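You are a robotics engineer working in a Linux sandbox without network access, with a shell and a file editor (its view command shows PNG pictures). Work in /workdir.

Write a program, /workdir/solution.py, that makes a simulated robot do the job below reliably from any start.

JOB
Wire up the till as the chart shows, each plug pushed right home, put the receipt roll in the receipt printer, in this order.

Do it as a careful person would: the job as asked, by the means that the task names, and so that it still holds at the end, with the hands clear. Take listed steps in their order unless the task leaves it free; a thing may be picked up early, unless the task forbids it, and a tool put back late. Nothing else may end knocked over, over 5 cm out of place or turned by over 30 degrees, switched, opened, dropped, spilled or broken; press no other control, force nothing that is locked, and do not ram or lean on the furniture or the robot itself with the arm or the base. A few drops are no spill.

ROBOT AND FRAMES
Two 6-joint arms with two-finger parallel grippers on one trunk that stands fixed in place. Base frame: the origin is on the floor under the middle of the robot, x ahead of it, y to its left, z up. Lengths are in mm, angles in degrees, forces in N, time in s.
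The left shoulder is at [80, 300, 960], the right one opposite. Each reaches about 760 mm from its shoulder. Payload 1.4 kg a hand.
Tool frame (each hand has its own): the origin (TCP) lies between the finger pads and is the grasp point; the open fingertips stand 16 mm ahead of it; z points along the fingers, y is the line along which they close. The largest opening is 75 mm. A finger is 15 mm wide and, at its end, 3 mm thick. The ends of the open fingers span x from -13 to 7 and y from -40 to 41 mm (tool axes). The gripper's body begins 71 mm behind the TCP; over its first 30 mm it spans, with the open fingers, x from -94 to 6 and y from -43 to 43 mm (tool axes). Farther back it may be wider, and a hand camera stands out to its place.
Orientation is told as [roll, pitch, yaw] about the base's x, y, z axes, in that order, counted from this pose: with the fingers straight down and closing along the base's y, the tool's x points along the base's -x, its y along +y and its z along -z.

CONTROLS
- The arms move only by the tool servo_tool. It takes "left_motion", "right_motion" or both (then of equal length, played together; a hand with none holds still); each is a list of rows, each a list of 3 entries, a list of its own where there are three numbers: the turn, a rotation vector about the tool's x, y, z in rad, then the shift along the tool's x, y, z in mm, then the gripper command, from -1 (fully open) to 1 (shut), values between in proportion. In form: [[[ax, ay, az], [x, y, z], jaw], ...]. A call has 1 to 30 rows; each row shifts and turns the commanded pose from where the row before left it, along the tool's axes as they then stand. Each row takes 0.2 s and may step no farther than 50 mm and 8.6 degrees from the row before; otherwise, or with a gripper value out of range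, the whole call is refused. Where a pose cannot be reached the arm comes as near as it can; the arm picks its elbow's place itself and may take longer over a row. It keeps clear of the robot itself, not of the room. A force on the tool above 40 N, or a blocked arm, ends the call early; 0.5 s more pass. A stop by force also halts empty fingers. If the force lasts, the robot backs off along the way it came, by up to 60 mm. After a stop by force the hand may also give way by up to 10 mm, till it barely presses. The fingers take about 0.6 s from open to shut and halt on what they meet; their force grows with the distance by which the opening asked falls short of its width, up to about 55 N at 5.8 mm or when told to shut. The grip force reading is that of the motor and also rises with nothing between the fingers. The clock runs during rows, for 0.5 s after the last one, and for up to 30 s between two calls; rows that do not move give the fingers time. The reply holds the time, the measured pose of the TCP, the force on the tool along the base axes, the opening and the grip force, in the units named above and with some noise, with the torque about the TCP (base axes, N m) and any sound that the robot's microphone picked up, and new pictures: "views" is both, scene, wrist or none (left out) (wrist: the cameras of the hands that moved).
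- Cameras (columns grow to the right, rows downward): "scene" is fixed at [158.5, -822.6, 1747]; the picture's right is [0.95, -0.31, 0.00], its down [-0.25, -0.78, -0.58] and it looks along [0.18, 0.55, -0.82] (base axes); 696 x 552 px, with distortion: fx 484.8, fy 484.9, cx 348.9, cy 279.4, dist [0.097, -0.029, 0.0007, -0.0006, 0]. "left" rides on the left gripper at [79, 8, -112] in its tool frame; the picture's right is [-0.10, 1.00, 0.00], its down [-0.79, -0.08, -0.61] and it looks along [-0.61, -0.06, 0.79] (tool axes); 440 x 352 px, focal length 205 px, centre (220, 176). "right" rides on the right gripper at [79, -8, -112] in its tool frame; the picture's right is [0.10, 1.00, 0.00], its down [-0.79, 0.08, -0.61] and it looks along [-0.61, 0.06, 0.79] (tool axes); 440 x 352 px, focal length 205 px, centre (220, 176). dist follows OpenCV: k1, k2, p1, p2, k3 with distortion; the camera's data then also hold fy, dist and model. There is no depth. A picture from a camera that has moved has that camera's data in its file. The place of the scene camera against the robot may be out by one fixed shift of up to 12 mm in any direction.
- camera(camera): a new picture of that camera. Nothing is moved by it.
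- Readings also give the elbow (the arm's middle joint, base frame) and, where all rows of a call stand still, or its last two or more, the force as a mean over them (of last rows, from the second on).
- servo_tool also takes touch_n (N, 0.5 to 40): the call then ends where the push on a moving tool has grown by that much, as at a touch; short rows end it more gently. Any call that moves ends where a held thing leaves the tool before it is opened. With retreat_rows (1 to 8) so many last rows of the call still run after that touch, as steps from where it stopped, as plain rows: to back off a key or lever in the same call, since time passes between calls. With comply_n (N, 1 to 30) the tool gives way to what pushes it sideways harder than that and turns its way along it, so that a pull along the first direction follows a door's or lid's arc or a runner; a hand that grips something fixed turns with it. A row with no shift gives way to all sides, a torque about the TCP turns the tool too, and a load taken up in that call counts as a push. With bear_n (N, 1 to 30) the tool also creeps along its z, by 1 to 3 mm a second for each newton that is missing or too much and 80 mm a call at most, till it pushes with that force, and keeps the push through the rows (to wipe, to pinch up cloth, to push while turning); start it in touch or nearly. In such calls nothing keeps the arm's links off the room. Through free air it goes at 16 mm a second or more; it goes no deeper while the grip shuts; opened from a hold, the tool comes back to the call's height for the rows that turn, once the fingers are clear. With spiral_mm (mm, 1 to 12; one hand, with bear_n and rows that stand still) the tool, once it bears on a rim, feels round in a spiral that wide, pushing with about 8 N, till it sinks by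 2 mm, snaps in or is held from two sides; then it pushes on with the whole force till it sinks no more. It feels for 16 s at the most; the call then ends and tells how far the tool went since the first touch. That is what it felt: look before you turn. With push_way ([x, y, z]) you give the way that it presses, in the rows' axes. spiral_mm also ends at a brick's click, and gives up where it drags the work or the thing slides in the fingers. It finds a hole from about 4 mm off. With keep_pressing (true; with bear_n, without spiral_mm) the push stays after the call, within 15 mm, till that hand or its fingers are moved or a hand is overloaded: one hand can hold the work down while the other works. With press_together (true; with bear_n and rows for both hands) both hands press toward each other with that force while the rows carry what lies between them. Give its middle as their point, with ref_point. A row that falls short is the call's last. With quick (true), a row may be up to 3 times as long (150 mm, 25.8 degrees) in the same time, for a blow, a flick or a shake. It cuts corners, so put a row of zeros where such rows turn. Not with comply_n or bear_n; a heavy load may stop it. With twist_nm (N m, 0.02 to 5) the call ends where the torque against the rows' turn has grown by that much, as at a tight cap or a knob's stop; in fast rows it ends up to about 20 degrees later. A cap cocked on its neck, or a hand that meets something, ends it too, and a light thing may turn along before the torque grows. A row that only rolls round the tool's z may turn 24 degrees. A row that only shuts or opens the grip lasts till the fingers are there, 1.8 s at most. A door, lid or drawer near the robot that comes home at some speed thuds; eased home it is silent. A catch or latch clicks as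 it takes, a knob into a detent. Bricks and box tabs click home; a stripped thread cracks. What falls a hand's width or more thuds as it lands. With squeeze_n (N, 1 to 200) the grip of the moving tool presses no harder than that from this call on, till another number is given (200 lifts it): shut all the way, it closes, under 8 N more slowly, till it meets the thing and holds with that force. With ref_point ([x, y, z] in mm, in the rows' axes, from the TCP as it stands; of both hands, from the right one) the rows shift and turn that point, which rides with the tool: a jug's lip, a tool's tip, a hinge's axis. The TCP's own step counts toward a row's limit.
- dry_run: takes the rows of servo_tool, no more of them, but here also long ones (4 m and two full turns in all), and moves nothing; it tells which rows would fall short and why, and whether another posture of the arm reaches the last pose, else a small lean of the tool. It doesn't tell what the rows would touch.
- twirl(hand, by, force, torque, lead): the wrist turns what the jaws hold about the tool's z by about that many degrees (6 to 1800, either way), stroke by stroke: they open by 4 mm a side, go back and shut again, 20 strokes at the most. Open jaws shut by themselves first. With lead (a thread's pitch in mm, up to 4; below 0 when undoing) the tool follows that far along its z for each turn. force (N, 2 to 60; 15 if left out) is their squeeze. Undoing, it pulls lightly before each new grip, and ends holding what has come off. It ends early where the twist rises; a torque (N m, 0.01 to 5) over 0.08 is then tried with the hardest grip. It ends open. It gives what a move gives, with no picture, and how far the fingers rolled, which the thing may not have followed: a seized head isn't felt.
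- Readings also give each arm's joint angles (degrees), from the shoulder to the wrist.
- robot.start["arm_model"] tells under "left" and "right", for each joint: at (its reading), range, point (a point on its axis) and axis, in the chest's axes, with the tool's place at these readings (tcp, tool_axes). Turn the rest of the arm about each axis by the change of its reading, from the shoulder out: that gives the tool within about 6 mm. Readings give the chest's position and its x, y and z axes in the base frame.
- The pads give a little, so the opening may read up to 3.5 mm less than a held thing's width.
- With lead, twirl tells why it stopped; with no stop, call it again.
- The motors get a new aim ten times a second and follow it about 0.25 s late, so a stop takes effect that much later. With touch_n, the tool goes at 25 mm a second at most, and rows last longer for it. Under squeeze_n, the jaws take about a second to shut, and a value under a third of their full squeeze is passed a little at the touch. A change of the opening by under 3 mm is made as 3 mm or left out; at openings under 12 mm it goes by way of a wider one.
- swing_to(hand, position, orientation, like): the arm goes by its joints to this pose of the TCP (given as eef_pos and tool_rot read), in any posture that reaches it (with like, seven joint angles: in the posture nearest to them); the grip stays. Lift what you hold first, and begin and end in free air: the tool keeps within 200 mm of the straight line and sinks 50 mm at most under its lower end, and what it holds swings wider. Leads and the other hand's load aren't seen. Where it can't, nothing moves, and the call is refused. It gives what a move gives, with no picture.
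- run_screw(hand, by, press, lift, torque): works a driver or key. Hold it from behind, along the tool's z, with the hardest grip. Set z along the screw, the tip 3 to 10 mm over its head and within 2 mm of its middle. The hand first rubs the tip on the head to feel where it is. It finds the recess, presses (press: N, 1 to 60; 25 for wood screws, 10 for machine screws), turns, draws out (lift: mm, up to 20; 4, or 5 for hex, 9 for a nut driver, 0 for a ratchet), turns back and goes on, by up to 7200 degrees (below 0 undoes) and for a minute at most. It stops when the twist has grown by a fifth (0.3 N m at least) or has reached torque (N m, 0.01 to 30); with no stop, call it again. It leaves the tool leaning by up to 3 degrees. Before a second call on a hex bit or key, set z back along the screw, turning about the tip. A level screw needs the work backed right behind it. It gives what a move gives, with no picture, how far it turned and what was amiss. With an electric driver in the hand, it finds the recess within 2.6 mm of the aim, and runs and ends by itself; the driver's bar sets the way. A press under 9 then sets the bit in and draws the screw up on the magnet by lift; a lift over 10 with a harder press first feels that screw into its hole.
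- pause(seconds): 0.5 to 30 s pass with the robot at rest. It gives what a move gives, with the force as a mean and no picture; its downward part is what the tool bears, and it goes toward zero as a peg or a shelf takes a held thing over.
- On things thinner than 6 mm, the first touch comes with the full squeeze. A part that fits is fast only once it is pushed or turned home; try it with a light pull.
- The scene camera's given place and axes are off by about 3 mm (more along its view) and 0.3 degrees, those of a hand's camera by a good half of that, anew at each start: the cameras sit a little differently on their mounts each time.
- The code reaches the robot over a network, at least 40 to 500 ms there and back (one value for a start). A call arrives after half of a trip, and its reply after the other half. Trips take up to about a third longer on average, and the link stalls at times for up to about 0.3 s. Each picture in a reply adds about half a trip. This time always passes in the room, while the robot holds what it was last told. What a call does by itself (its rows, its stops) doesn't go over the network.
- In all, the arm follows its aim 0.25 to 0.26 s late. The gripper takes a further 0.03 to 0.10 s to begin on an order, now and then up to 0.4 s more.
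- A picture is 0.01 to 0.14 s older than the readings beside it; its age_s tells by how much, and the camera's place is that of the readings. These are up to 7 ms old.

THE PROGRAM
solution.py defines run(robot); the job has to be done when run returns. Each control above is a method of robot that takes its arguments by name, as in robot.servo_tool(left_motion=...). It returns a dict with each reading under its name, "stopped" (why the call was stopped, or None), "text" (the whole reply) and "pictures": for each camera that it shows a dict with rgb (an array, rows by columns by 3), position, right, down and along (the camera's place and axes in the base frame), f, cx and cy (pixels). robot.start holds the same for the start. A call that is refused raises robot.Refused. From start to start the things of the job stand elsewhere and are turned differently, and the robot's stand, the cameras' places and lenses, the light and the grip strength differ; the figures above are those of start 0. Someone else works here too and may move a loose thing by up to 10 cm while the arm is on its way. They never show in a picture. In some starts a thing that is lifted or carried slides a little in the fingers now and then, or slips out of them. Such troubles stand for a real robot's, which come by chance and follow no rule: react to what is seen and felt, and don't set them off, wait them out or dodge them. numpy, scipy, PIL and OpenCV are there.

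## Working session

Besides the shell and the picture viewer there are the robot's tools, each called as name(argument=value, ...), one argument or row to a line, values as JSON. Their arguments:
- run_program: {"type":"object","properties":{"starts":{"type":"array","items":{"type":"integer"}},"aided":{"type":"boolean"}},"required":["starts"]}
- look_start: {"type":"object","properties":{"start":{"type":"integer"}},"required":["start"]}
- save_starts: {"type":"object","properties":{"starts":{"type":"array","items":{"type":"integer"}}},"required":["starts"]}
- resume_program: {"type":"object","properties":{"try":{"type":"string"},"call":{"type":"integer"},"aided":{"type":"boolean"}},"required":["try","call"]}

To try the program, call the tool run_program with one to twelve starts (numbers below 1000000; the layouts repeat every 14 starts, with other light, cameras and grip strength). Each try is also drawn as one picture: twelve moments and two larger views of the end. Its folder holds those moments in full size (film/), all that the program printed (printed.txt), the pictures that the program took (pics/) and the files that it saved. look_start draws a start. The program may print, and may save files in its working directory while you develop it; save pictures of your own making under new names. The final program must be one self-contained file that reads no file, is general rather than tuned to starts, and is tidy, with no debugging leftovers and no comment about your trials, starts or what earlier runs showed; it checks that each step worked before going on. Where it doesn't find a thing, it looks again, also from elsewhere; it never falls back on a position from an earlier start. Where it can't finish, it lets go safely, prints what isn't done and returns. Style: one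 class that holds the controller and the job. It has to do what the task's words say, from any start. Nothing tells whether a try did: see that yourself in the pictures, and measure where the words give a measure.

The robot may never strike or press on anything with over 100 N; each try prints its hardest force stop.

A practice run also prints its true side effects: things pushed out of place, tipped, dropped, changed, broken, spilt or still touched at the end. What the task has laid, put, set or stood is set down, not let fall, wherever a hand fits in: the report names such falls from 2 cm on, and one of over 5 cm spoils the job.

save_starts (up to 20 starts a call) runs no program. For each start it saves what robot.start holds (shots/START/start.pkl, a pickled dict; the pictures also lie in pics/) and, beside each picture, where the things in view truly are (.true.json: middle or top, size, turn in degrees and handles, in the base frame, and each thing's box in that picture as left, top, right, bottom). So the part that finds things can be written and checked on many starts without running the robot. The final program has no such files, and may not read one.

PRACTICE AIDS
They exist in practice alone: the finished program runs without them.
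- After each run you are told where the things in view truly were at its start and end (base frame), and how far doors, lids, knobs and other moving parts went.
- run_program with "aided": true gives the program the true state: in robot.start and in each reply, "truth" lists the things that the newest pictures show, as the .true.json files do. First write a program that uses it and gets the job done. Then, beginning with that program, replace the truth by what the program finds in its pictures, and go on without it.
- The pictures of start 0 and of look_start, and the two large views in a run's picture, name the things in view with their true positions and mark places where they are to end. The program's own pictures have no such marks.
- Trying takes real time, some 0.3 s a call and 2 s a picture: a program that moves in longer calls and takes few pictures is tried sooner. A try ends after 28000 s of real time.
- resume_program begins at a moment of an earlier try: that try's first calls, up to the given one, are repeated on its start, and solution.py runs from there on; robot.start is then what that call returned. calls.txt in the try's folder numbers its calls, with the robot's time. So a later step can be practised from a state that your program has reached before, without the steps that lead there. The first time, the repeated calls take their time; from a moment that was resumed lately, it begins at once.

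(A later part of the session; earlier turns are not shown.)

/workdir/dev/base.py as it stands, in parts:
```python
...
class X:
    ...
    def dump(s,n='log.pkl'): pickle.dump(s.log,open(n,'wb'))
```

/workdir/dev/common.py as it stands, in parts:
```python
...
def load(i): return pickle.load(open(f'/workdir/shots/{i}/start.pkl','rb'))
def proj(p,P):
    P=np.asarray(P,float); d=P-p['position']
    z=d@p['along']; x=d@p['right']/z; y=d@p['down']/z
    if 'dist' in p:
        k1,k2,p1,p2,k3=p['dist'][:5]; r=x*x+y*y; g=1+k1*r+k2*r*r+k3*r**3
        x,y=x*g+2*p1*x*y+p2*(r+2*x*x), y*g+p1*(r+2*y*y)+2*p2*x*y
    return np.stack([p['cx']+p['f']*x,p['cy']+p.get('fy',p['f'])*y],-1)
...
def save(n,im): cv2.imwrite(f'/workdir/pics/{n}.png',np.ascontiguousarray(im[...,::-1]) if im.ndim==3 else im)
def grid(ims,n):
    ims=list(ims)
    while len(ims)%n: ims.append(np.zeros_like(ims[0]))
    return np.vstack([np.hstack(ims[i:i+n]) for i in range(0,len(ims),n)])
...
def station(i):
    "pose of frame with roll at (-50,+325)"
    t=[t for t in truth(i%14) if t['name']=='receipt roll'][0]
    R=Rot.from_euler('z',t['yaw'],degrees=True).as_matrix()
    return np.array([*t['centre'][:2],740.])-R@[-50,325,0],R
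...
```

run_program(
  starts=[2,4,8],
  aided=true,
)

```text
start 2: the program ran to its end; ended at 142 s after 54 calls; force stops 0; side effects: none; picture: runs/004_start2/film.png
truly, at the start (base frame, mm): white lead middle [327.0, 206.0, 743.0]; white plug middle [347.0, 33.0, 746.0], turned -173.0 degrees; white plug middle [307.0, 378.0, 746.0], turned 7.0 degrees; yellow lead middle [419.0, 111.0, 743.0]; yellow plug middle [445.0, -62.0, 747.0], turned -171.0 degrees; yellow plug middle [393.0, 285.0, 747.0], turned 8.0 degrees; red lead middle [469.0, -342.0, 743.0]; red plug middle [459.0, -167.0, 747.0], turned 3.0 degrees; red plug middle [479.0, -517.0, 747.0], turned -177.0 degrees; green lead middle [313.0, -277.0, 743.0]; green plug middle [310.0, -103.0, 745.0], turned 1.0 degrees; green plug middle [316.0, -450.0, 745.0], turned -179.0 degrees; blue lead middle [415.0, -340.0, 743.0]; blue plug middle [393.0, -168.0, 745.0], turned 7.0 degrees; blue plug middle [437.0, -512.0, 745.0], turned -173.0 degrees; receipt roll middle [450.0, 325.0, 769.0], turned 0.0 degrees
truly, at the end (base frame, mm): white lead middle [327.0, 206.0, 743.0]; white plug middle [347.0, 33.0, 746.0], turned -173.0 degrees; white plug middle [307.0, 378.0, 746.0], turned 7.0 degrees; yellow lead middle [419.0, 111.0, 743.0]; yellow plug middle [445.0, -62.0, 747.0], turned -171.0 degrees; yellow plug middle [393.0, 285.0, 747.0], turned 8.0 degrees; red lead middle [469.0, -342.0, 743.0]; red plug middle [459.0, -167.0, 747.0], turned 3.0 degrees; red plug middle [479.0, -517.0, 747.0], turned -177.0 degrees; green lead middle [313.0, -277.0, 743.0]; green plug middle [310.0, -103.0, 745.0], turned 1.0 degrees; green plug middle [316.0, -450.0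, 745.0], turned -179.0 degrees; blue lead middle [415.0, -340.0, 743.0]; blue plug middle [393.0, -168.0, 745.0], turned 7.0 degrees; blue plug middle [437.0, -512.0, 745.0], turned -173.0 degrees; receipt roll middle [450.0, 325.0, 769.0], turned 0.0 degrees
0.6] F [4.5, 1.2, -2.6] w 74.5 0.0 None
36 91.3 right [ 368.6 -318.9  841.5] [-1.2, -18.9, -3.3] err [-3.3  3.4  0.1] [ 0.3 -0.5  1.2] F [-6.2, 0.7, -1.0] w 74.5 0.0 None
37 93.4 right [ 362.9 -277.6  876.6] [-2.2, -23.2, -12.4] err [-2.3  2.  -3.3] [0.6 0.5 1. ] F [0.9, -1.3, -1.9] w 74.5 0.0 None
38 96.0 right [ 412.6 -199.4  847. ] [1.4, -35.7, -1.3] err [2.6 0.6 7. ] [ 1.1 -0.7 -0.5] F [1.2, 0.4, 3.2] w 74.5 0.0 None
39 98.1 right [ 425.9 -200.6  794. ] [0.2, -34.3, -0.3] err [-9.1 -0.6 -1. ] [ 0.2  0.7 -0.2] F [-4.9, -0.8, 1.7] w 14.8 0.1 None
40 100.7 right [ 342.5 -217.4  830.5] [-3.6, -28.0, 6.5] err [ 5.9  0.4 -0.7] [ 0.2 -0.8 -1.1] F [4.6, 0.5, -1.2] w 74.9 0.1 None
41 103.6 right [ 384.1 -183.6  888.7] [4.6, -20.3, 41.3] err [-4.2 -0.1  1.7] [-0.3 -0.5 -0.7] F [-7.1, -0.4, -1.5] w 74.9 0.0 None
42 107.7 right [ 378.2 -196.4  815.4] [2.1, -29.8, -37.3] err [6.8 3.6 6.9] [ 1.5 -1.3  0.6] F [0.8, -1.6, 3.0] w 74.9 0.0 None
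43 110.7 right [ 404.9 -116.1  841. ] [-0.7, -34.8, -1.2] err [-5.1 -6.1  1. ] [-0.6  0.2 -1.6] F [-4.5, -4.8, 0.9] w 74.9 0.0 None
44 112.8 right [ 427.7 -113.4  796.4] [-0.7, -34.4, -0.2] err [-7.3 -3.4  1.4] [-0.6  0.6 -0.6] F [-5.0, -2.2, 1.4] w 14.8 0.0 None
45 115.7 right [353.9 -98.9 819.9] [3.2, -21.3, -33.9] err [ -6.5  -6.  -12.6] [-1.4  1.6  0.4] F [0.0, -1.0, -4.4] w 74.8 0.0 None
46 119.2 right [ 386.5 -115.8  826.6] [6.7, -30.5, 22.7] err [-1.4  0.1 -5.9] [-0.7  1.2 -0.8] F [4.3, 3.9, -1.3] w 74.8 0.0 None
47 121.8 right [ 345.6 -119.1  819.5] [6.3, -24.7, 46.3] err [ 4.3 -2.6 -6. ] [-0.7  0.  -1.4] F [5.1, 1.5, -2.5] w 74.8 0.0 None
48 125.1 right [407.7 -21.  842.7] [0.9, -35.1, 0.1] err [-2.3 -1.   2.7] [ 0.7 -0.1  0.6] F [-5.1, -5.1, -0.4] w 74.8 0.1 None
49 127.3 right [430.8 -23.4 795.7] [-0.3, -34.7, -0.4] err [-4.2 -3.4  0.7] [-0.2  0.3 -0.6] F [-5.1, -3.7, 1.6] w 15.3 0.0 None
50 130.4 right [370.2 -10.5 848.6] [-4.1, -24.6, 43.0] err [ 2.7 -2.1 -8.8] [-0.5  0.2 -1.2] F [1.6, 2.4, -1.8] w 75.0 0.2 None
51 133.7 right [340.6   7.3 887.3] [-2.0, -18.6, -11.6] err [-1.5 -2.   3.9] [0.8 0.2 0.6] F [-4.5, -8.2, -1.5] w 75.0 0.1 None
52 136.1 right [357.1 -18.  810.8] [0.3, -11.9, -20.7] err [4.2 1.8 9. ] [-0.  -1.3  0.8] F [0.0, -0.4, 2.3] w 75.0 0.2 None
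53 137.8 right [348.5 -18.6 888.5] [0.0, -18.7, -1.0] err [ -1.5   1.4 -11.5] [ 0.   1.3 -1. ] F [2.0, 2.1, -1.6] w 75.0 0.1 None
54 142.0 right [ 246.1 -446.5  897.7] [-0.8, -0.1, -0.3] err [-3.9  3.5 -2.3] [-0.1 -0.  -0.8] F [-3.0, 2.3, -1.8] w 75.0 0.1 None

start 4: the program ran to its end; ended at 158 s after 54 calls; force stops 0; side effects: none; picture: runs/004_start4/film.png
truly, at the start (base frame, mm): white lead middle [378.0, 143.0, 743.0]; white plug middle [376.0, -31.0, 746.0], turned 179.0 degrees; white plug middle [380.0, 317.0, 746.0], turned -1.0 degrees; yellow lead middle [530.0, 190.0, 743.0]; yellow plug middle [511.0, 13.0, 747.0], turned 178.0 degrees; yellow plug middle [523.0, 363.0, 747.0], turned -2.0 degrees; red lead middle [495.0, -411.0, 743.0]; red plug middle [512.0, -237.0, 747.0], turned -6.0 degrees; red plug middle [478.0, -586.0, 747.0], turned 174.0 degrees; green lead middle [358.0, -284.0, 743.0]; green plug middle [352.0, -110.0, 745.0], turned 2.0 degrees; green plug middle [364.0, -457.0, 745.0], turned -178.0 degrees; blue lead middle [435.0, -314.0, 743.0]; blue plug middle [440.0, -140.0, 745.0], turned -2.0 degrees; blue plug middle [430.0, -487.0, 745.0], turned 178.0 degrees; receipt roll middle [500.0, 275.0, 769.0], turned 0.0 degrees
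truly, at the end (base frame, mm): white lead middle [378.0, 143.0, 743.0]; white plug middle [376.0, -31.0, 746.0], turned 179.0 degrees; white plug middle [380.0, 317.0, 746.0], turned -1.0 degrees; yellow lead middle [530.0, 190.0, 743.0]; yellow plug middle [511.0, 13.0, 747.0], turned 178.0 degrees; yellow plug middle [523.0, 363.0, 747.0], turned -2.0 degrees; red lead middle [495.0, -411.0, 743.0]; red plug middle [512.0, -237.0, 747.0], turned -6.0 degrees; red plug middle [478.0, -586.0, 747.0], turned 174.0 degrees; green lead middle [358.0, -284.0, 743.0]; green plug middle [352.0, -110.0, 745.0], turned 2.0 degrees; green plug middle [364.0, -457.0, 745.0], turned -178.0 degrees; blue lead middle [435.0, -314.0, 743.0]; blue plug middle [440.0, -140.0, 745.0], turned -2.0 degrees; blue plug middle [430.0, -487.0, 745.0], turned 178.0 degrees; receipt roll middle [500.0, 275.0, 769.0], turned 0.0 degrees
, 0.0, -2.1] w 74.9 0.0 None
36 101.3 right [ 421.9 -368.8  844. ] [-1.5, -19.7, -2.7] err [0.  3.5 2.6] [-0.  -1.3  1.7] F [-5.7, 1.7, 0.0] w 74.9 0.0 None
37 103.8 right [ 422.7 -327.7  880.5] [-2.2, -24.9, -12.5] err [7.5 1.9 0.6] [ 0.2 -1.2  0.9] F [4.4, 0.6, 0.0] w 74.9 0.1 None
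38 106.7 right [ 463.1 -251.1  848. ] [0.3, -35.9, -1.4] err [ 3.1 -1.1  8. ] [ 0.2 -0.9 -1.2] F [0.6, -1.0, 2.9] w 74.9 0.0 None
39 109.2 right [ 475.5 -251.1  794. ] [-0.3, -34.1, -0.5] err [-9.5 -1.1 -1. ] [-0.2  0.9 -0.7] F [-4.6, 0.4, 0.7] w 15.2 0.0 None
40 112.0 right [ 394.2 -265.5  828.4] [-3.8, -28.1, 6.8] err [ 7.6  2.3 -2.8] [ 0.  -0.9 -0.9] F [5.0, 1.3, -1.4] w 74.5 0.0 None
41 115.3 right [ 436.8 -233.4  888.7] [4.3, -20.6, 41.3] err [-1.5  0.1  1.7] [-0.3 -0.9 -0.8] F [-7.0, 0.0, -1.4] w 74.5 0.1 None
42 119.7 right [ 425.6 -249.1  815.8] [0.9, -29.7, -36.5] err [4.2 0.9 7.3] [ 0.8 -0.6  0.8] F [-0.1, -0.9, 2.6] w 74.5 0.1 None
43 123.0 right [ 454.7 -165.3  842. ] [-0.2, -34.6, -1.0] err [-5.3 -5.3  2. ] [-0.2  0.4 -1.1] F [-4.9, -2.7, 0.9] w 74.5 0.1 None
44 125.4 right [ 476.7 -160.8  795.3] [-0.4, -34.3, -0.4] err [-8.3 -0.8  0.3] [-0.3  0.7 -0.6] F [-5.3, -1.1, 1.4] w 14.8 0.0 None
45 128.7 right [ 404.4 -146.9  818.3] [3.9, -20.7, -34.0] err [ -6.   -4.  -14.2] [-0.5  1.7  0.6] F [0.1, -1.5, -4.2] w 74.9 0.1 None
46 132.5 right [ 435.2 -166.4  827. ] [6.7, -30.5, 22.7] err [-2.7 -0.5 -5.5] [-0.7  1.2 -0.8] F [2.6, 1.6, -0.7] w 74.9 0.1 None
47 135.3 right [ 392.7 -169.7  817.4] [6.8, -24.6, 46.2] err [ 1.4 -3.2 -8.1] [-0.5  0.4 -1.3] F [2.0, 0.7, -2.3] w 74.9 0.0 None
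48 139.0 right [458.7 -70.  843.4] [0.9, -35.8, 0.3] err [-1.3  0.   3.4] [ 0.7 -0.8  0.8] F [-4.5, -4.6, 0.4] w 74.9 0.0 None
49 141.4 right [476.6 -72.4 795.1] [-0.3, -34.4, -0.3] err [-8.4 -2.4  0.1] [-0.2  0.6 -0.5] F [-3.8, -2.9, 2.2] w 15.2 0.1 None
50 144.9 right [419.  -63.1 844.1] [-4.1, -24.2, 42.8] err [  1.5  -4.7 -13.3] [-0.8  0.5 -1.4] F [4.1, 1.4, -2.4] w 74.9 0.0 None
51 148.5 right [390.5 -42.3 886. ] [-1.8, -18.9, -11.6] err [-1.6 -1.6  2.6] [ 0.9 -0.1  0.6] F [-4.7, -6.8, -0.7] w 74.9 0.0 None
52 151.3 right [402.5 -71.4 809.1] [-0.4, -11.6, -20.4] err [-0.4 -1.6  7.3] [-0.6 -0.7  1. ] F [-2.2, -1.9, 1.3] w 74.9 0.1 None
53 153.1 right [402.8 -66.2 892.1] [1.4, -19.8, -2.7] err [ 2.8  3.8 -7.9] [ 1.3  0.2 -2.2] F [3.3, 0.9, -1.0] w 74.9 0.1 None
54 157.4 right [ 248.3 -448.7  898.5] [0.1, -0.8, -0.2] err [-1.7  1.3 -1.5] [-0.6 -0.5 -0.8] F [-3.5, 3.7, -0.9] w 74.9 0.1 None

start 8: the program ran to its end; ended at 138 s after 54 calls; force stops 0; side effects: none; picture: runs/004_start8/film.png
truly, at the start (base frame, mm): white lead middle [306.0, 188.0, 743.0]; white plug middle [312.0, 15.0, 746.0], turned -178.0 degrees; white plug middle [301.0, 362.0, 746.0], turned 2.0 degrees; yellow lead middle [376.0, 136.0, 743.0]; yellow plug middle [365.0, -39.0, 747.0], turned 176.0 degrees; yellow plug middle [388.0, 311.0, 747.0], turned -4.0 degrees; red lead middle [458.0, -291.0, 743.0]; red plug middle [450.0, -116.0, 747.0], turned 3.0 degrees; red plug middle [467.0, -466.0, 747.0], turned -177.0 degrees; green lead middle [309.0, -271.0, 743.0]; green plug middle [299.0, -97.0, 745.0], turned 3.0 degrees; green plug middle [319.0, -444.0, 745.0], turned -177.0 degrees; blue lead middle [372.0, -287.0, 743.0]; blue plug middle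 [360.0, -114.0, 745.0], turned 4.0 degrees; blue plug middle [383.0, -460.0, 745.0], turned -176.0 degrees; receipt roll middle [450.0, 325.0, 769.0], turned 0.0 degrees
truly, at the end (base frame, mm): white lead middle [306.0, 188.0, 743.0]; white plug middle [312.0, 15.0, 746.0], turned -178.0 degrees; white plug middle [301.0, 362.0, 746.0], turned 2.0 degrees; yellow lead middle [376.0, 136.0, 743.0]; yellow plug middle [365.0, -39.0, 747.0], turned 176.0 degrees; yellow plug middle [388.0, 311.0, 747.0], turned -4.0 degrees; red lead middle [458.0, -291.0, 743.0]; red plug middle [450.0, -116.0, 747.0], turned 3.0 degrees; red plug middle [467.0, -466.0, 747.0], turned -177.0 degrees; green lead middle [309.0, -271.0, 743.0]; green plug middle [299.0, -97.0, 745.0], turned 3.0 degrees; green plug middle [319.0, -444.0, 745.0], turned -177.0 degrees; blue lead middle [372.0, -287.0, 743.0]; blue plug middle [360.0, -114.0, 745.0], turned 4.0 degrees; blue plug middle [383.0, -460.0, 745.0], turned -176.0 degrees; receipt roll middle [450.0, 325.0, 769.0], turned 0.0 degrees
] F [5.2, 0.6, -2.8] w 75.0 0.0 None
36 88.8 right [ 369.7 -318.4  841.5] [-1.2, -19.1, -3.1] err [-2.2  3.9  0.1] [ 0.3 -0.7  1.4] F [-5.0, 1.2, -0.4] w 75.0 0.0 None
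37 90.9 right [ 363.1 -277.4  875.4] [-2.6, -23.3, -12.5] err [-2.1  2.2 -4.5] [0.2 0.5 0.8] F [0.0, -2.0, -2.7] w 75.0 0.0 None
38 93.3 right [ 411.3 -197.   848.1] [1.4, -35.3, -1.4] err [1.3 3.  8.1] [ 1.1 -0.3 -0.6] F [0.0, -0.5, 2.7] w 75.0 0.0 None
39 95.4 right [ 424.5 -199.5  792.4] [-0.2, -34.0, 0.1] err [-10.5   0.5  -2.6] [-0.2  1.  -0. ] F [-4.8, -0.9, 1.7] w 15.4 0.0 None
40 97.9 right [ 343.7 -218.6  830.7] [-3.8, -28.2, 6.8] err [ 7.1 -0.8 -0.5] [ 0.1 -1.  -0.9] F [3.7, 2.5, -0.9] w 75.0 0.1 None
41 100.8 right [ 386.  -185.3  888.4] [4.0, -20.4, 41.6] err [-2.3 -1.8  1.4] [-0.6 -1.  -0.6] F [-6.8, -0.9, -1.7] w 75.0 0.1 None
42 104.8 right [ 378.7 -197.2  815.5] [2.2, -30.1, -37.4] err [7.3 2.8 7. ] [ 1.4 -1.6  0.5] F [0.5, -1.5, 2.0] w 75.0 0.2 None
43 107.7 right [ 403.9 -118.2  841. ] [-0.7, -34.8, -0.7] err [-6.1 -8.2  1. ] [-0.6  0.2 -1.1] F [-4.3, -3.4, 1.7] w 75.0 0.1 None
44 109.8 right [ 426.6 -112.5  794.4] [-0.8, -34.5, 0.0] err [-8.4 -2.5 -0.6] [-0.7  0.5 -0.5] F [-4.9, -1.8, 1.0] w 15.2 0.1 None
45 112.6 right [355.4 -97.8 821. ] [3.2, -21.7, -33.8] err [ -5.   -4.9 -11.5] [-1.6  1.3  0.5] F [0.0, -1.3, -3.8] w 75.0 0.0 None
46 116.1 right [ 385.4 -115.9  825.9] [6.5, -30.4, 23.0] err [-2.5  0.  -6.6] [-0.9  1.2 -0.6] F [3.4, 3.7, -1.3] w 75.0 0.0 None
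47 118.6 right [ 344.6 -117.1  818.4] [6.3, -24.8, 46.7] err [ 3.3 -0.6 -7.1] [-0.7 -0.  -1. ] F [3.5, 1.7, -2.8] w 75.0 0.0 None
48 121.8 right [408.3 -20.7 844.5] [0.8, -35.6, 0.2] err [-1.7 -0.7  4.5] [ 0.7 -0.6  0.7] F [-5.1, -6.2, 0.4] w 75.0 0.1 None
49 123.9 right [427.7 -24.8 797.8] [-0.8, -34.7, -0.1] err [-7.3 -4.8  2.8] [-0.7  0.3 -0.6] F [-4.5, -3.6, 0.9] w 15.2 0.0 None
50 127.0 right [369.7 -11.2 847.6] [-4.0, -24.6, 43.2] err [ 2.2 -2.8 -9.8] [-0.5  0.3 -1. ] F [3.7, 2.9, -2.0] w 75.0 0.0 None
51 130.3 right [340.8   8.1 886.6] [-1.5, -19.0, -12.0] err [-1.3 -1.2  3.2] [ 1.2 -0.3  0.3] F [-3.8, -5.7, -1.1] w 75.0 0.0 None
52 132.5 right [355.7 -17.7 812.6] [0.2, -11.8, -20.9] err [ 2.8  2.1 10.8] [-0.1 -1.1  0.6] F [0.3, 0.6, 3.0] w 75.0 0.1 None
53 134.0 right [348.4 -17.6 890.9] [0.9, -19.2, -2.1] err [-1.6  2.4 -9.1] [ 0.9  0.8 -1.8] F [1.3, 1.6, -2.4] w 75.0 0.1 None
54 138.2 right [ 248.  -446.3  895.8] [-1.0, -0.8, -0.2] err [-2.   3.7 -4.2] [-0.3 -0.6 -0.4] F [-4.9, 4.1, -2.0] w 75.0 0.1 None
```

```bash
ls /workdir/runs
```

```text
002_start9
003_start2
004_start2
004_start4
004_start8
```

```bash
cd /workdir/dev; cat > kin.py <<'EOF'
import numpy as np
from scipy.spatial.transform import Rotation as Rot
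R0=np.diag([-1.,1.,-1.])
def rpy(r,p,y): return Rot.from_euler('xyz',[r,p,y],degrees=True).as_matrix()@R0
def expm(w):
    t=np.sqrt(w@w)
    K=np.array([[0,-w[2],w[1]],[w[2],0,-w[0]],[-w[1],w[0],0]])
    if t<1e-9: return np.eye(3)+K
    return np.eye(3)+np.sin(t)/t*K+(1-np.cos(t))/t/t*K@K
def logm(R): return Rot.from_matrix(R).as_rotvec()
J6=[0,1,3,4,5,6]
class Kin:
    def __init__(s,start,h):
        m=start['arm_model'][h]
        s.at=np.radians(m['at'])[J6]; s.rng=np.radians(m['range'])[J6]
        s.pt=np.array(m['point'])[J6]+[0,0,960]; s.ax=np.array(m['axis'])[J6]; s.ax/=np.linalg.norm(s.ax,axis=1)[:,None]
        s.p=np.array(m['tcp'])+[0,0,960]; s.R=Rot.from_matrix(np.array(m['tool_axes']).T).as_matrix()
    def fk(s,q,jac=False):
        R=np.eye(3); t=np.zeros(3); A=[];P=[]
        for a,c,d in zip(s.ax,s.pt,q-s.at):
            A.append(R@a); P.append(R@c+t)
            E=expm(a*d); t=t+R@(c-E@c); R=R@E
        p=R@s.p+t; R=R@s.R
        if not jac: return p,R
        A=np.array(A);P=np.array(P)
        return p,R,np.vstack([np.cross(A,p-P).T,A.T]),A,P
    def ik(s,p,R,q):
        q=q.copy()
        for i in range(50):
            p0,Ra,J,_,_=s.fk(q,True)
            e=np.r_[p-p0,150*logm(R@Ra.T)]; J=J.copy(); J[3:]*=150
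            if np.abs(e).max()<1e-3: break
            d=np.linalg.solve(J.T@J+25*np.eye(6),J.T@e); d*=min(1,0.4/np.abs(d).max())
            q=np.clip(q+d,s.rng[:,0],s.rng[:,1])
        return q,np.linalg.norm(e)
def joints(r,h): return np.radians(r[h+'_joint angles'])[J6]
def pose(r,h): return np.array(r[h+'_eef_pos']),rpy(*r[h+'_tool_rot'])
def apply_rows(c,rows):
    p,R=c
    for w,t,j in rows: p=p+R@np.array(t); R=R@expm(np.array(w,float))
    return p,R
EOF
python3 -c "
from common import *; from kin import *
np.set_printoptions(precision=2,suppress=True,linewidth=200)
L=pickle.load(open('../runs/004_start2/log.pkl','rb')); st=L[0][2]
for h in ('left',):
    K=Kin(st,h); c=pose(st,h); qp=joints(st,h)
    for n,k,r in L[1:]:
        if h+'_motion' not in k: continue
        c=apply_rows(c,k[h+'_motion']); q=joints(r,h); p,R=K.fk(q); pm,Rm=pose(r,h)
        qc,e=K.ik(*c,q)
        print(np.degrees(q).round(0),'dq',np.degrees(q-qp).round(0),'cmd-q',np.degrees(qc-q),'fkerr',(p-pm).round(1)); qp=q
"

```

```text
[ 13.  10. 132.   5.  97.  10.] dq [ 13. -16.  38. -55.   6.  11.] cmd-q [ 0.44 -1.39  1.28 -1.54  0.72  0.76] fkerr [ 0.2 -0.3  0.4]
[ 13.  20. 132.  -5.  97.  10.] dq [ -0.  10.  -0. -10.   0.  -0.] cmd-q [-0.2   0.78 -1.01 -1.23  0.14  0.  ] fkerr [-0.3  0.3  0.1]
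[ 13.   8. 139.   6. 101.   6.] dq [  1. -12.   7.  11.   4.  -4.] cmd-q [ 0.42 -0.71  0.5   0.89  0.9  -0.6 ] fkerr [-0.5  0.1 -0. ]
[  9.  10. 121.  30.  85.  12.] dq [ -4.   3. -18.  24. -16.   5.] cmd-q [-0.64  1.   -1.27  0.99 -0.66  0.63] fkerr [-0.3  0.1 -0.1]
[ 10.  -0. 145.   5.  89.   1.] dq [  0. -11.  23. -25.   4. -11.] cmd-q [ 0.1  -1.34  0.63 -0.44  0.53 -0.8 ] fkerr [-0.7  0.3 -0.4]
[ 30.  16. 124.   8. 106.  25.] dq [ 20.  16. -20.   3.  17.  24.] cmd-q [ 0.32  0.91 -1.    1.14  0.74  0.8 ] fkerr [-0.1  0.1  0.3]
[ 29.  26. 122.   1. 106.  24.] dq [-1. 11. -2. -7. -0. -0.] cmd-q [-0.4   0.83 -0.99 -1.   -0.21 -0.69] fkerr [ 0.3 -0.3  0.1]
[ 37.  14. 114.  47. 112.  82.] dq [  8. -12.  -8.  46.   6.  58.] cmd-q [ 0.39 -0.95 -1.48  0.93  0.31  0.84] fkerr [-0.4 -0.1 -0.1]
[ 33.  17. 114.  38. 119.  76.] dq [-4.  3.  0. -9.  7. -6.] cmd-q [-0.34  0.95 -0.86 -0.41  0.89 -0.73] fkerr [-0.4  0.3 -0.2]
[ 35.  24.  99.  57. 111.  78.] dq [  2.   8. -15.  19.  -8.   2.] cmd-q [ 0.07  1.12 -1.17  0.56 -0.62  0.58] fkerr [-0.4  0.2 -0.1]
[ 42.  27. 105.  20. 113.  38.] dq [  7.   3.   6. -37.   2. -40.] cmd-q [ 0.39  1.08  0.95 -0.99 -0.42 -0.83] fkerr [-0.2 -0.  -0.2]
[ 41.  36. 105.  12. 113.  36.] dq [-2.  9.  0. -8. -1. -2.] cmd-q [-0.26  0.7  -1.19 -0.63 -0.71 -0.68] fkerr [-0.1 -0.   0. ]
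[ 46.  22. 109.  36. 108.  77.] dq [  5. -14.   5.  24.  -5.  41.] cmd-q [ 0.21 -1.06  0.23  0.91 -0.73  0.59] fkerr [0.3 0.1 0.3]
[ 46.  29.  87.  56. 110.  70.] dq [  0.   7. -23.  20.   2.  -7.] cmd-q [ 0.34  1.47 -1.71  1.2   0.85 -0.68] fkerr [-0.4 -0.3  0.2]
[ 49.  29.  94.  58. 120.  80.] dq [ 3. -0.  8.  2. 10. 10.] cmd-q [ 0.44 -1.28  0.33  0.6   1.    1.05] fkerr [-0.1  0.5 -0.1]
[ 51.  41.  83.  33. 117.  46.] dq [  2.  12. -11. -25.  -2. -34.] cmd-q [ 0.38  0.99 -1.08 -0.66 -0.89 -0.98] fkerr [-0.1 -0.  -0.2]
[ 49.  48.  81.  27. 116.  44.] dq [-2.  7. -2. -6. -1. -3.] cmd-q [-0.15  0.99 -1.14 -0.83 -0.45 -0.75] fkerr [-0.1  0.4 -0.3]
[ 55.  57.  37.  83. 106.  52.] dq [  6.   9. -44.  56. -11.   8.] cmd-q [ 0.06  1.29 -0.53  0.53 -0.75  0.38] fkerr [ 0.1 -0.   0.5]
[ 55.  54.  53.  66. 102.  34.] dq [  0.  -3.  16. -17.  -3. -19.] cmd-q [-0.01 -2.14  0.92 -0.8  -0.65 -0.92] fkerr [-0.1  0.1 -0.5]
[ 58.  40.  75.  57. 120.  55.] dq [  3. -14.  23.  -9.  18.  22.] cmd-q [ 0.4  -1.57  0.44 -0.33  0.92  1.02] fkerr [-0.1 -0.3  0.4]
[ 57.  62.  43.  53. 120.  53.] dq [ -0.  22. -32.  -3.  -0.  -2.] cmd-q [-0.26  2.18 -2.15  1.16 -0.89 -0.95] fkerr [-0.1 -0.   0.4]
[ 55.  70.  40.  50. 119.  50.] dq [-2.  8. -3. -4. -1. -3.] cmd-q [-0.35  1.99 -3.47  0.68 -0.89 -0.67] fkerr [-0.2 -0.3  0.4]
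[ 56.  73.  21.  72. 115.  75.] dq [  0.   3. -19.  22.  -4.  25.] cmd-q [ 0.37 -2.47 -0.62  9.69 -6.01 20.06] fkerr [ 0.1  0.4 -0.7]
[52. 73. 18. 72. 95.  6.] dq [ -3.   0.  -4.   0. -20. -69.] cmd-q [ -0.37 -10.57  16.75  -4.99  -3.61  16.39] fkerr [ 0.4  0.2 -0.3]
[ 56.  67.  34.  58. 100.  16.] dq [  4.  -5.  16. -15.   5.  10.] cmd-q [ 0.05 -2.04 -7.93  6.98  0.12 18.71] fkerr [ 0.   0.  -0.2]
[ 58.  66.  31.  68. 110.  37.] dq [ 2. -1. -3. 11. 10. 21.] cmd-q [ 0.51 -5.61  0.96  7.8  -2.84 20.08] fkerr [0.  0.3 0. ]
[-18.  30.  79.  63.  94. -35.] dq [-76. -37.  48.  -5. -16. -71.] cmd-q [-13.84 -25.68  40.56  -6.69  -3.15   1.26] fkerr [-0.2 -0.1  0.1]
```

```bash
cd /workdir/dev; cat >> common.py <<'EOF'
def face(p,st,x=0,yr=(-430,290),zr=(-10,150),s=0.5):
    Z,Y=np.meshgrid(np.arange(zr[1],zr[0],-s),np.arange(yr[1],yr[0],-s),indexing='ij')
    uv=proj(p,np.stack([np.full_like(Y,x),Y,Z],-1).astype(float)@st[1].T+st[0]).astype(np.float32)
    return cv2.remap(p['rgb'],uv[...,0],uv[...,1],cv2.INTER_CUBIC)
def loadrun(name):
    return pickle.load(open(f'/workdir/runs/{name}/log.pkl','rb'))
EOF
python3 -c "
from common import *
L=loadrun('004_start2')
for i in (23,24,27): print(L[i][2]['stopped'],[l for l in L[i][2]['text'].split('\n') if not l.startswith(('left_','right_','chest','time'))])
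ims=[face(load(i)['pictures']['scene'],station(i)) for i in (11,5)]
ims+=[face(L[i][2]['pictures']['left'],station(2)) for i in (7,17)]
for im in ims:
    for y in range(-400,300,50): cv2.line(im,(int((290-y)*2),0),(int((290-y)*2),10 if y%100 else 320),(255,0,255),1)
    for z in range(0,150,50): cv2.line(im,(0,(150-z)*2),(1440,(150-z)*2),(255,0,255),1)
save('z',grid(ims,1))
"

```

```text
None ["left hand out of reach, approached as far as the arm can: row 4 (row 4: the arm can't take that pose from this posture; short by 7.0 mm and 4.0 degrees)", "left joints allow a turn about the tool's z of: [0.0, -40.0]"]
None ["left joints allow a turn about the tool's z of: [0.0, -110.0]"]
None ["left joints allow a turn about the tool's z of: [80.0, -160.0]"]
```

View /workdir/pics/z.png

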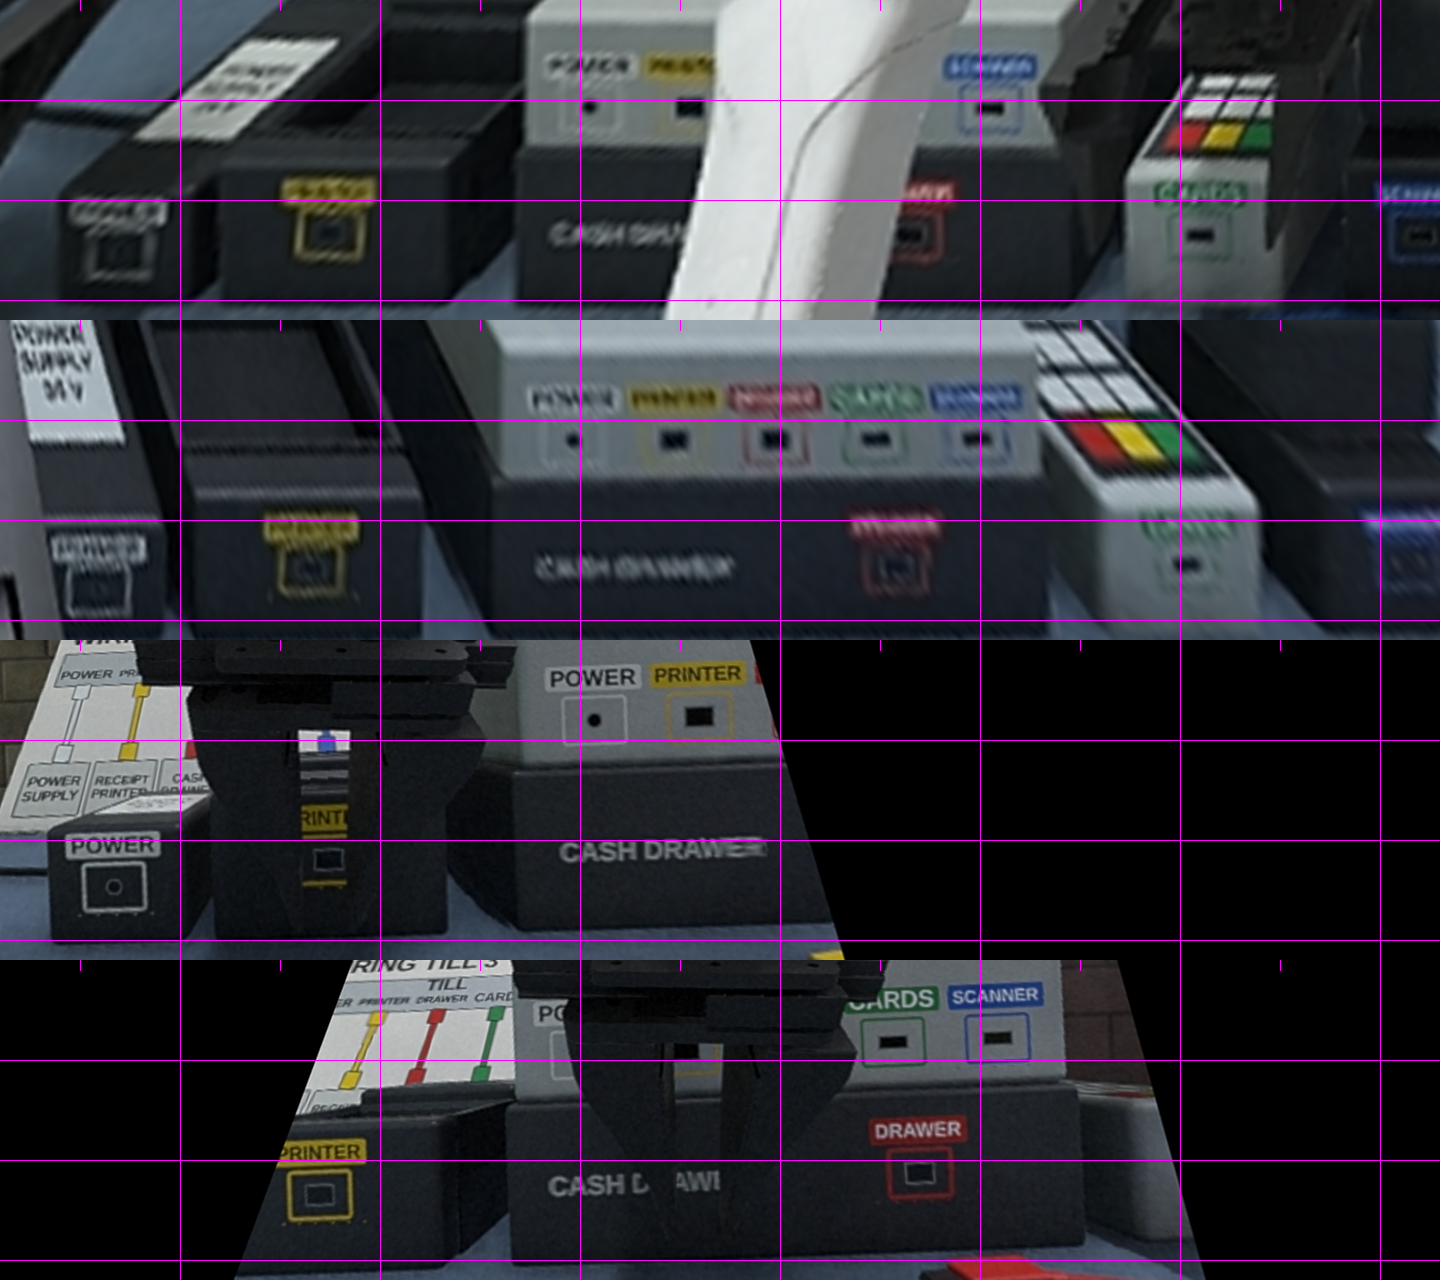

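```bash
cd /workdir/dev; cat > track0.py <<'EOF'
from common import *; from kin import *
from scipy.optimize import least_squares
np.set_printoptions(precision=2,suppress=True,linewidth=200)
COL=dict(white=(225,225,225),yellow=(215,175,20),red=(185,35,35),green=(35,135,65),blue=(35,85,195))
LIGHT=(165,170,170); DARK=(42,43,46)
HOLE=dict(white=(6,6),yellow=(12.5,9.5),red=(12.5,9.5),green=(13,5.5),blue=(13,5.5))
SOCK=[('white',0,0,97,LIGHT),('yellow',0,-50,97,LIGHT),('red',0,-100,97,LIGHT),('green',0,-150,97,LIGHT),('blue',0,-200,97,LIGHT),
('white',0,235,25,DARK),('yellow',0,130,34,DARK),('red',0,-160,34,DARK),('green',0,-305,34,LIGHT),('blue',0,-415,34,DARK)]
P=np.array([s[1:4] for s in SOCK],float)
EXT=(24,29,15)
def grid2(s,m=0):
    return np.meshgrid(np.arange(EXT[1]+m,-EXT[2]-m-1e-6,-s),np.arange(EXT[0]+m,-EXT[0]-m-1e-6,-s),indexing='ij')
def template(k,s,blur):
    c,_,_,_,base=SOCK[k]; Z,Y=grid2(0.25); im=np.zeros(Y.shape+(3,),np.float32)+np.float32(base)
    rect=lambda w,h,z=0:(abs(Y)<=w/2)&(abs(Z-z)<=h/2)
    im[rect(32,26)&~rect(29.4,23.4)]=COL[c]
    im[rect(46,13,21)]=COL[c]
    ink=np.float32((20,20,20) if c in('white','yellow') else (230,230,230))
    im[rect(41,7,21)]=0.6*np.float32(COL[c])+0.4*ink
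    w,h=HOLE[c]
    if c=='white': im[np.hypot(Y,Z)<=3.6]=(150,150,150); im[np.hypot(Y,Z)<=3]=(15,15,15)
    else: im[rect(w+1.2,h+1.2)]=(130,130,130); im[rect(w,h)]=(20,20,20)
    im=cv2.GaussianBlur(im,(0,0),blur/0.25); n=int(round(s/0.25))
    return np.ascontiguousarray(im[::n,::n])
def camof(p,st):
    R=np.array([p['right'],p['down'],p['along']]).T; R=Rot.from_matrix(R).as_matrix()
    return st[1].T@(p['position']-st[0]),st[1].T@R
def pj(cam,X):
    d=(X-cam[0])@cam[1]; z=np.maximum(d[...,2:],1)
    return d[...,:2]/z*205+[220,176]
def gmask(img):
    return None
def patch(img,cam,X0,s,m):
    Z,Y=grid2(s,m); uv=pj(cam,X0+np.stack([0*Y,Y,Z],-1)).astype(np.float32)
    ok=(uv[...,0]>0)&(uv[...,0]<439)&(uv[...,1]>0)&(uv[...,1]<351)
    return cv2.remap(img,uv[...,0],uv[...,1],cv2.INTER_CUBIC).astype(np.float32),ok
def peak(S):
    i,j=np.unravel_index(S.argmax(),S.shape)
    if not(0<i<S.shape[0]-1 and 0<j<S.shape[1]-1): return None
    f=lambda a,b,c:0.5*(a-c)/(a-2*b+c)
    return i+f(*S[i-1:i+2,j]),j+f(*S[i,j-1:j+2]),S[i,j]
def solve(cam0,X,uv,sig=(8,4),px=0.3):
    def cam(v): return cam0[0]+v[:3],expm(np.radians(v[3:]))@cam0[1]
    f=lambda v:np.r_[((pj(cam(v),X)-uv)/px).ravel(),v[:3]/sig[0],v[3:]/sig[1]]
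    r=least_squares(f,np.zeros(6),loss='soft_l1'); return cam(r.x)
def measure(img,cam,s,m,thr,P=P):
    out={}
    for k in range(10):
        d=np.linalg.norm(P[k]-cam[0])
        im,ok=patch(img,cam,P[k],s,m); n=int(m/s)
        if not ok[n:-n,n:-n].all(): continue
        S=cv2.matchTemplate(im,template(k,s,max(0.5,0.7*d/205)),cv2.TM_CCOEFF_NORMED)
        r=peak(S)
        if r is None or r[2]<thr: continue
        out[k]=(pj(cam,P[k]+[0,m-r[1]*s,m-r[0]*s]),r[2])
    return out
def track(img,cam0,P=P):
    cam=cam0
    for s,m,thr,px in ((1,24,0.7,2),(0.5,5,0.8,0.3),(0.5,2,0.85,0.2),(0.5,2,0.85,0.2)):
        o=measure(img,cam,s,m,thr,P)
        if not o: return cam,{}
        cam=solve(cam0,P[list(o)],np.array([v[0] for v in o.values()]),px=px)
    return cam,o
def views(names):
    for nm in names:
        L=loadrun(nm); st=(L[0][1]['o'],L[0][1]['S'])
        for i,(n,k,r) in enumerate(L[1:]):
            for h in ('left','right'):
                if h in r.get('pictures',{}): yield nm,i+1,h,r,r['pictures'][h]['rgb'],camof(r['pictures'][h],st)
if __name__=='__main__':
    D=[]
    for nm,i,h,r,img,c0 in views(['004_start2','004_start4','004_start8']):
        c,o=track(img,c0); D.append((nm,i,h,c0,c,o))
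        if nm.endswith('2') and i%2: print(i,h,(c[0]-c0[0]).round(1),np.degrees(logm(c[1]@c0[1].T)).round(1),{k:(round(float(v[1]),2),round(float(np.linalg.norm(pj(c,P[k])-v[0])),1)) for k,v in o.items()})
    pickle.dump(D,open('D.pkl','wb'))
EOF
time python3 track0.py
```

```text
1 left [-0.5  1.1 -0.9] [0.6 1.1 1.1] {5: (0.87, 0.0)}
3 left [-0.2  1.  -0.8] [0.6 1.  1.1] {5: (0.87, 0.0)}
5 left [ 0.2 -1.6 -3.1] [1.3 1.7 1.8] {1: (0.9, 0.0), 7: (0.89, 0.0)}
7 left [ 0.6  0.7 -2. ] [1.8 1.9 1.2] {1: (0.88, 0.0)}
9 left [0.1 0.2 0.3] [ 0.4 -0.3  0.1] {5: (0.89, 0.0)}
11 left [-0.   0.4  0.6] [ 0.7 -0.5  0.4] {5: (0.87, 0.0)}
13 left [-0.1  0.5  0.3] [ 0.5 -0.2  0.7] {}
15 left [ 9.1  6.5 -4.7] [ 2.3  0.4 -0.9] {1: (0.9, 0.0), 5: (0.89, 0.0)}
17 left [ 0.2  1.6 -1.9] [1.5 1.6 1.6] {}
19 left [-2.7 16.9  0.8] [-2.1  1.2  0.7] {}
21 left [-0.2  1.4 -0.5] [0.8 0.6 1.4] {}
23 left [ 3.8  9.7 -3.5] [ 1.9  0.9 -1.1] {}
25 left [0. 0. 0.] [0. 0. 0.] {}
29 right [ 0.8 -1.  -1.2] [-1.   1.  -1.6] {}
31 right [ 9.8  2.5 -4.5] [-0.4  0.9 -0.9] {7: (0.91, 0.0), 9: (0.91, 0.0)}
33 right [ 7.1  0.3 -4. ] [ 0.5  0.7 -1.1] {7: (0.88, 0.0), 9: (0.9, 0.0)}
35 right [ 6.8  5.1 -3.2] [-0.3  1.3 -1.5] {0: (0.87, 0.0), 9: (0.89, 0.0)}
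37 right [ 0.2 -0.6 -0. ] [-0.5 -0.1 -0.8] {7: (0.87, 0.0)}
39 right [ 0.4 -0.6 -1.1] [-0.8  1.  -0.8] {1: (0.92, 0.0)}
41 right [ 0.4  6.1 -0.9] [-1.5  0.5 -1.9] {0: (0.86, 0.0), 1: (0.91, 0.0)}
43 right [-0.1 -0.1 -0.2] [-0.   0.3 -0.2] {7: (0.85, 0.0)}
45 right [0.2 0.1 0.2] [-0.1 -0.3  0.2] {7: (0.88, 0.0)}
47 right [-0.  -1.3 -0.8] [-0.9  0.8 -1.3] {7: (0.86, 0.0)}
49 right [ 0.3 -0.6 -0.5] [-0.5  0.3 -0.7] {6: (0.88, 0.0)}
51 right [10.7  6.4 -1.9] [-0.4  0.  -1.8] {1: (0.9, 0.0), 5: (0.93, 0.1), 6: (0.89, 0.1)}
real	0m17.387s
user	0m16.670s
sys	0m0.631s
```

```bash
cd /workdir/dev; cat > ba0.py <<'EOF'
import track0 as T
from track0 import *
def track(img,cam0,P):
    cam=cam0
    for s,m,thr,px in ((1,24,0.68,2),(0.5,8,0.7,1),(0.5,5,0.72,0.5)):
        o=measure(img,cam,s,m,thr,P)
        if not o: return cam,{}
        cam=solve(cam0,P[list(o)],np.array([v[0] for v in o.values()]),px=px,sig=(4,3))
    return cam,o
V=list(views(['004_start2','004_start4','004_start8']))
P0=P.copy()
for it in range(2):
    D=[(v,)+track(v[4],v[5],P) for v in V]; D=[d for d in D if len(d[2])>=3]
    n=len(D); print(n,np.bincount([len(d[2]) for d in D]))
    def f(x):
        Pn=x[:30].reshape(10,3); out=[((Pn-P0)/20).ravel()]
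        for d,v in zip(D,x[30:].reshape(n,6)):
            c0=d[0][5]; c=(c0[0]+v[:3],expm(np.radians(v[3:]))@c0[1])
            out+=[((pj(c,Pn[list(d[2])])-np.array([u[0] for u in d[2].values()]))/0.15).ravel(),v[:3]/8,v[3:]/3]
        return np.concatenate(out)
    from scipy.sparse import lil_matrix
    x0=np.r_[P.ravel(),np.concatenate([np.r_[d[1][0]-d[0][5][0],np.degrees(logm(d[1][1]@d[0][5][1].T))] for d in D])]
    S=lil_matrix((len(f(x0)),len(x0))); S[:,:30]=1; r=30
    for i,d in enumerate(D): m=2*len(d[2])+6; S[r:r+m,30+6*i:36+6*i]=1; r+=m
    r=least_squares(f,x0,jac_sparsity=S,loss='soft_l1',x_scale='jac',max_nfev=60)
    P=r.x[:30].reshape(10,3); print(P, np.median(abs(r.fun)))
cams=[(d[0][5][0]+v[:3],expm(np.radians(v[3:]))@d[0][5][1]) for d,v in zip(D,r.x[30:].reshape(n,6))]
pickle.dump((P,[(d[0][:3],c,d[2]) for d,c in zip(D,cams)]),open('ba.pkl','wb'))
ims=[]
for k in range(10):
    A=[patch(d[0][4],c,P[k],0.2,3)[0] for d,c in zip(D,cams) if k in d[2] and np.linalg.norm(P[k]-c[0])<280]
    a=np.median(A,0); ims.append(np.clip(a*1.5,0,255).astype(np.uint8))
save('z',grid(ims,5))
EOF
time python3 ba0.py
```

```text
44 [ 0  0  0 33 10  1]
[[  -6.61   -3.1   104.98]
 [  -6.22  -53.28  104.84]
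 [  -6.02 -103.42  104.85]
 [   0.   -150.     97.  ]
 [  -5.8  -203.09  104.76]
 [  -7.41  232.49   31.83]
 [  -6.86  127.3    41.63]
 [  -5.35 -163.27   41.67]
 [   0.   -305.     34.  ]
 [  -2.8  -418.67   40.98]] 0.12212657481825318
46 [ 0  0  0 35 10  1]
[[  -6.64   -3.31  105.11]
 [  -6.26  -53.5   105.13]
 [  -6.09 -103.66  105.25]
 [   0.   -150.     97.  ]
 [  -5.9  -203.41  105.35]
 [  -7.22  232.34   31.18]
 [  -6.82  127.01   41.33]
 [  -5.49 -163.72   42.05]
 [   0.   -305.     34.  ]
 [  -1.92 -419.33   41.65]] 0.12532221183501774
numpy/_core/fromnumeric.py:3860: RuntimeWarning: Mean of empty slice.
  return _methods._mean(a, axis=axis, dtype=dtype,
numpy/_core/_methods.py:144: RuntimeWarning: invalid value encountered in scalar divide
  ret = ret.dtype.type(ret / rcount)
/workdir/dev/ba0.py:32: RuntimeWarning: invalid value encountered in cast
  a=np.median(A,0); ims.append(np.clip(a*1.5,0,255).astype(np.uint8))
Traceback (most recent call last):
  File "/workdir/dev/ba0.py", line 33, in <module>
    save('z',grid(ims,5))
             ~~~~^^^^^^^
  File "/workdir/dev/common.py", line 19, in grid
    return np.vstack([np.hstack(ims[i:i+n]) for i in range(0,len(ims),n)])
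                      ~~~~~~~~~^^^^^^^^^^^^
ValueError: all the input arrays must have same number of dimensions, but the array at index 0 has 3 dimension(s) and the array at index 3 has 1 dimension(s)

real	0m31.372s
user	0m31.162s
sys	0m0.167s
```

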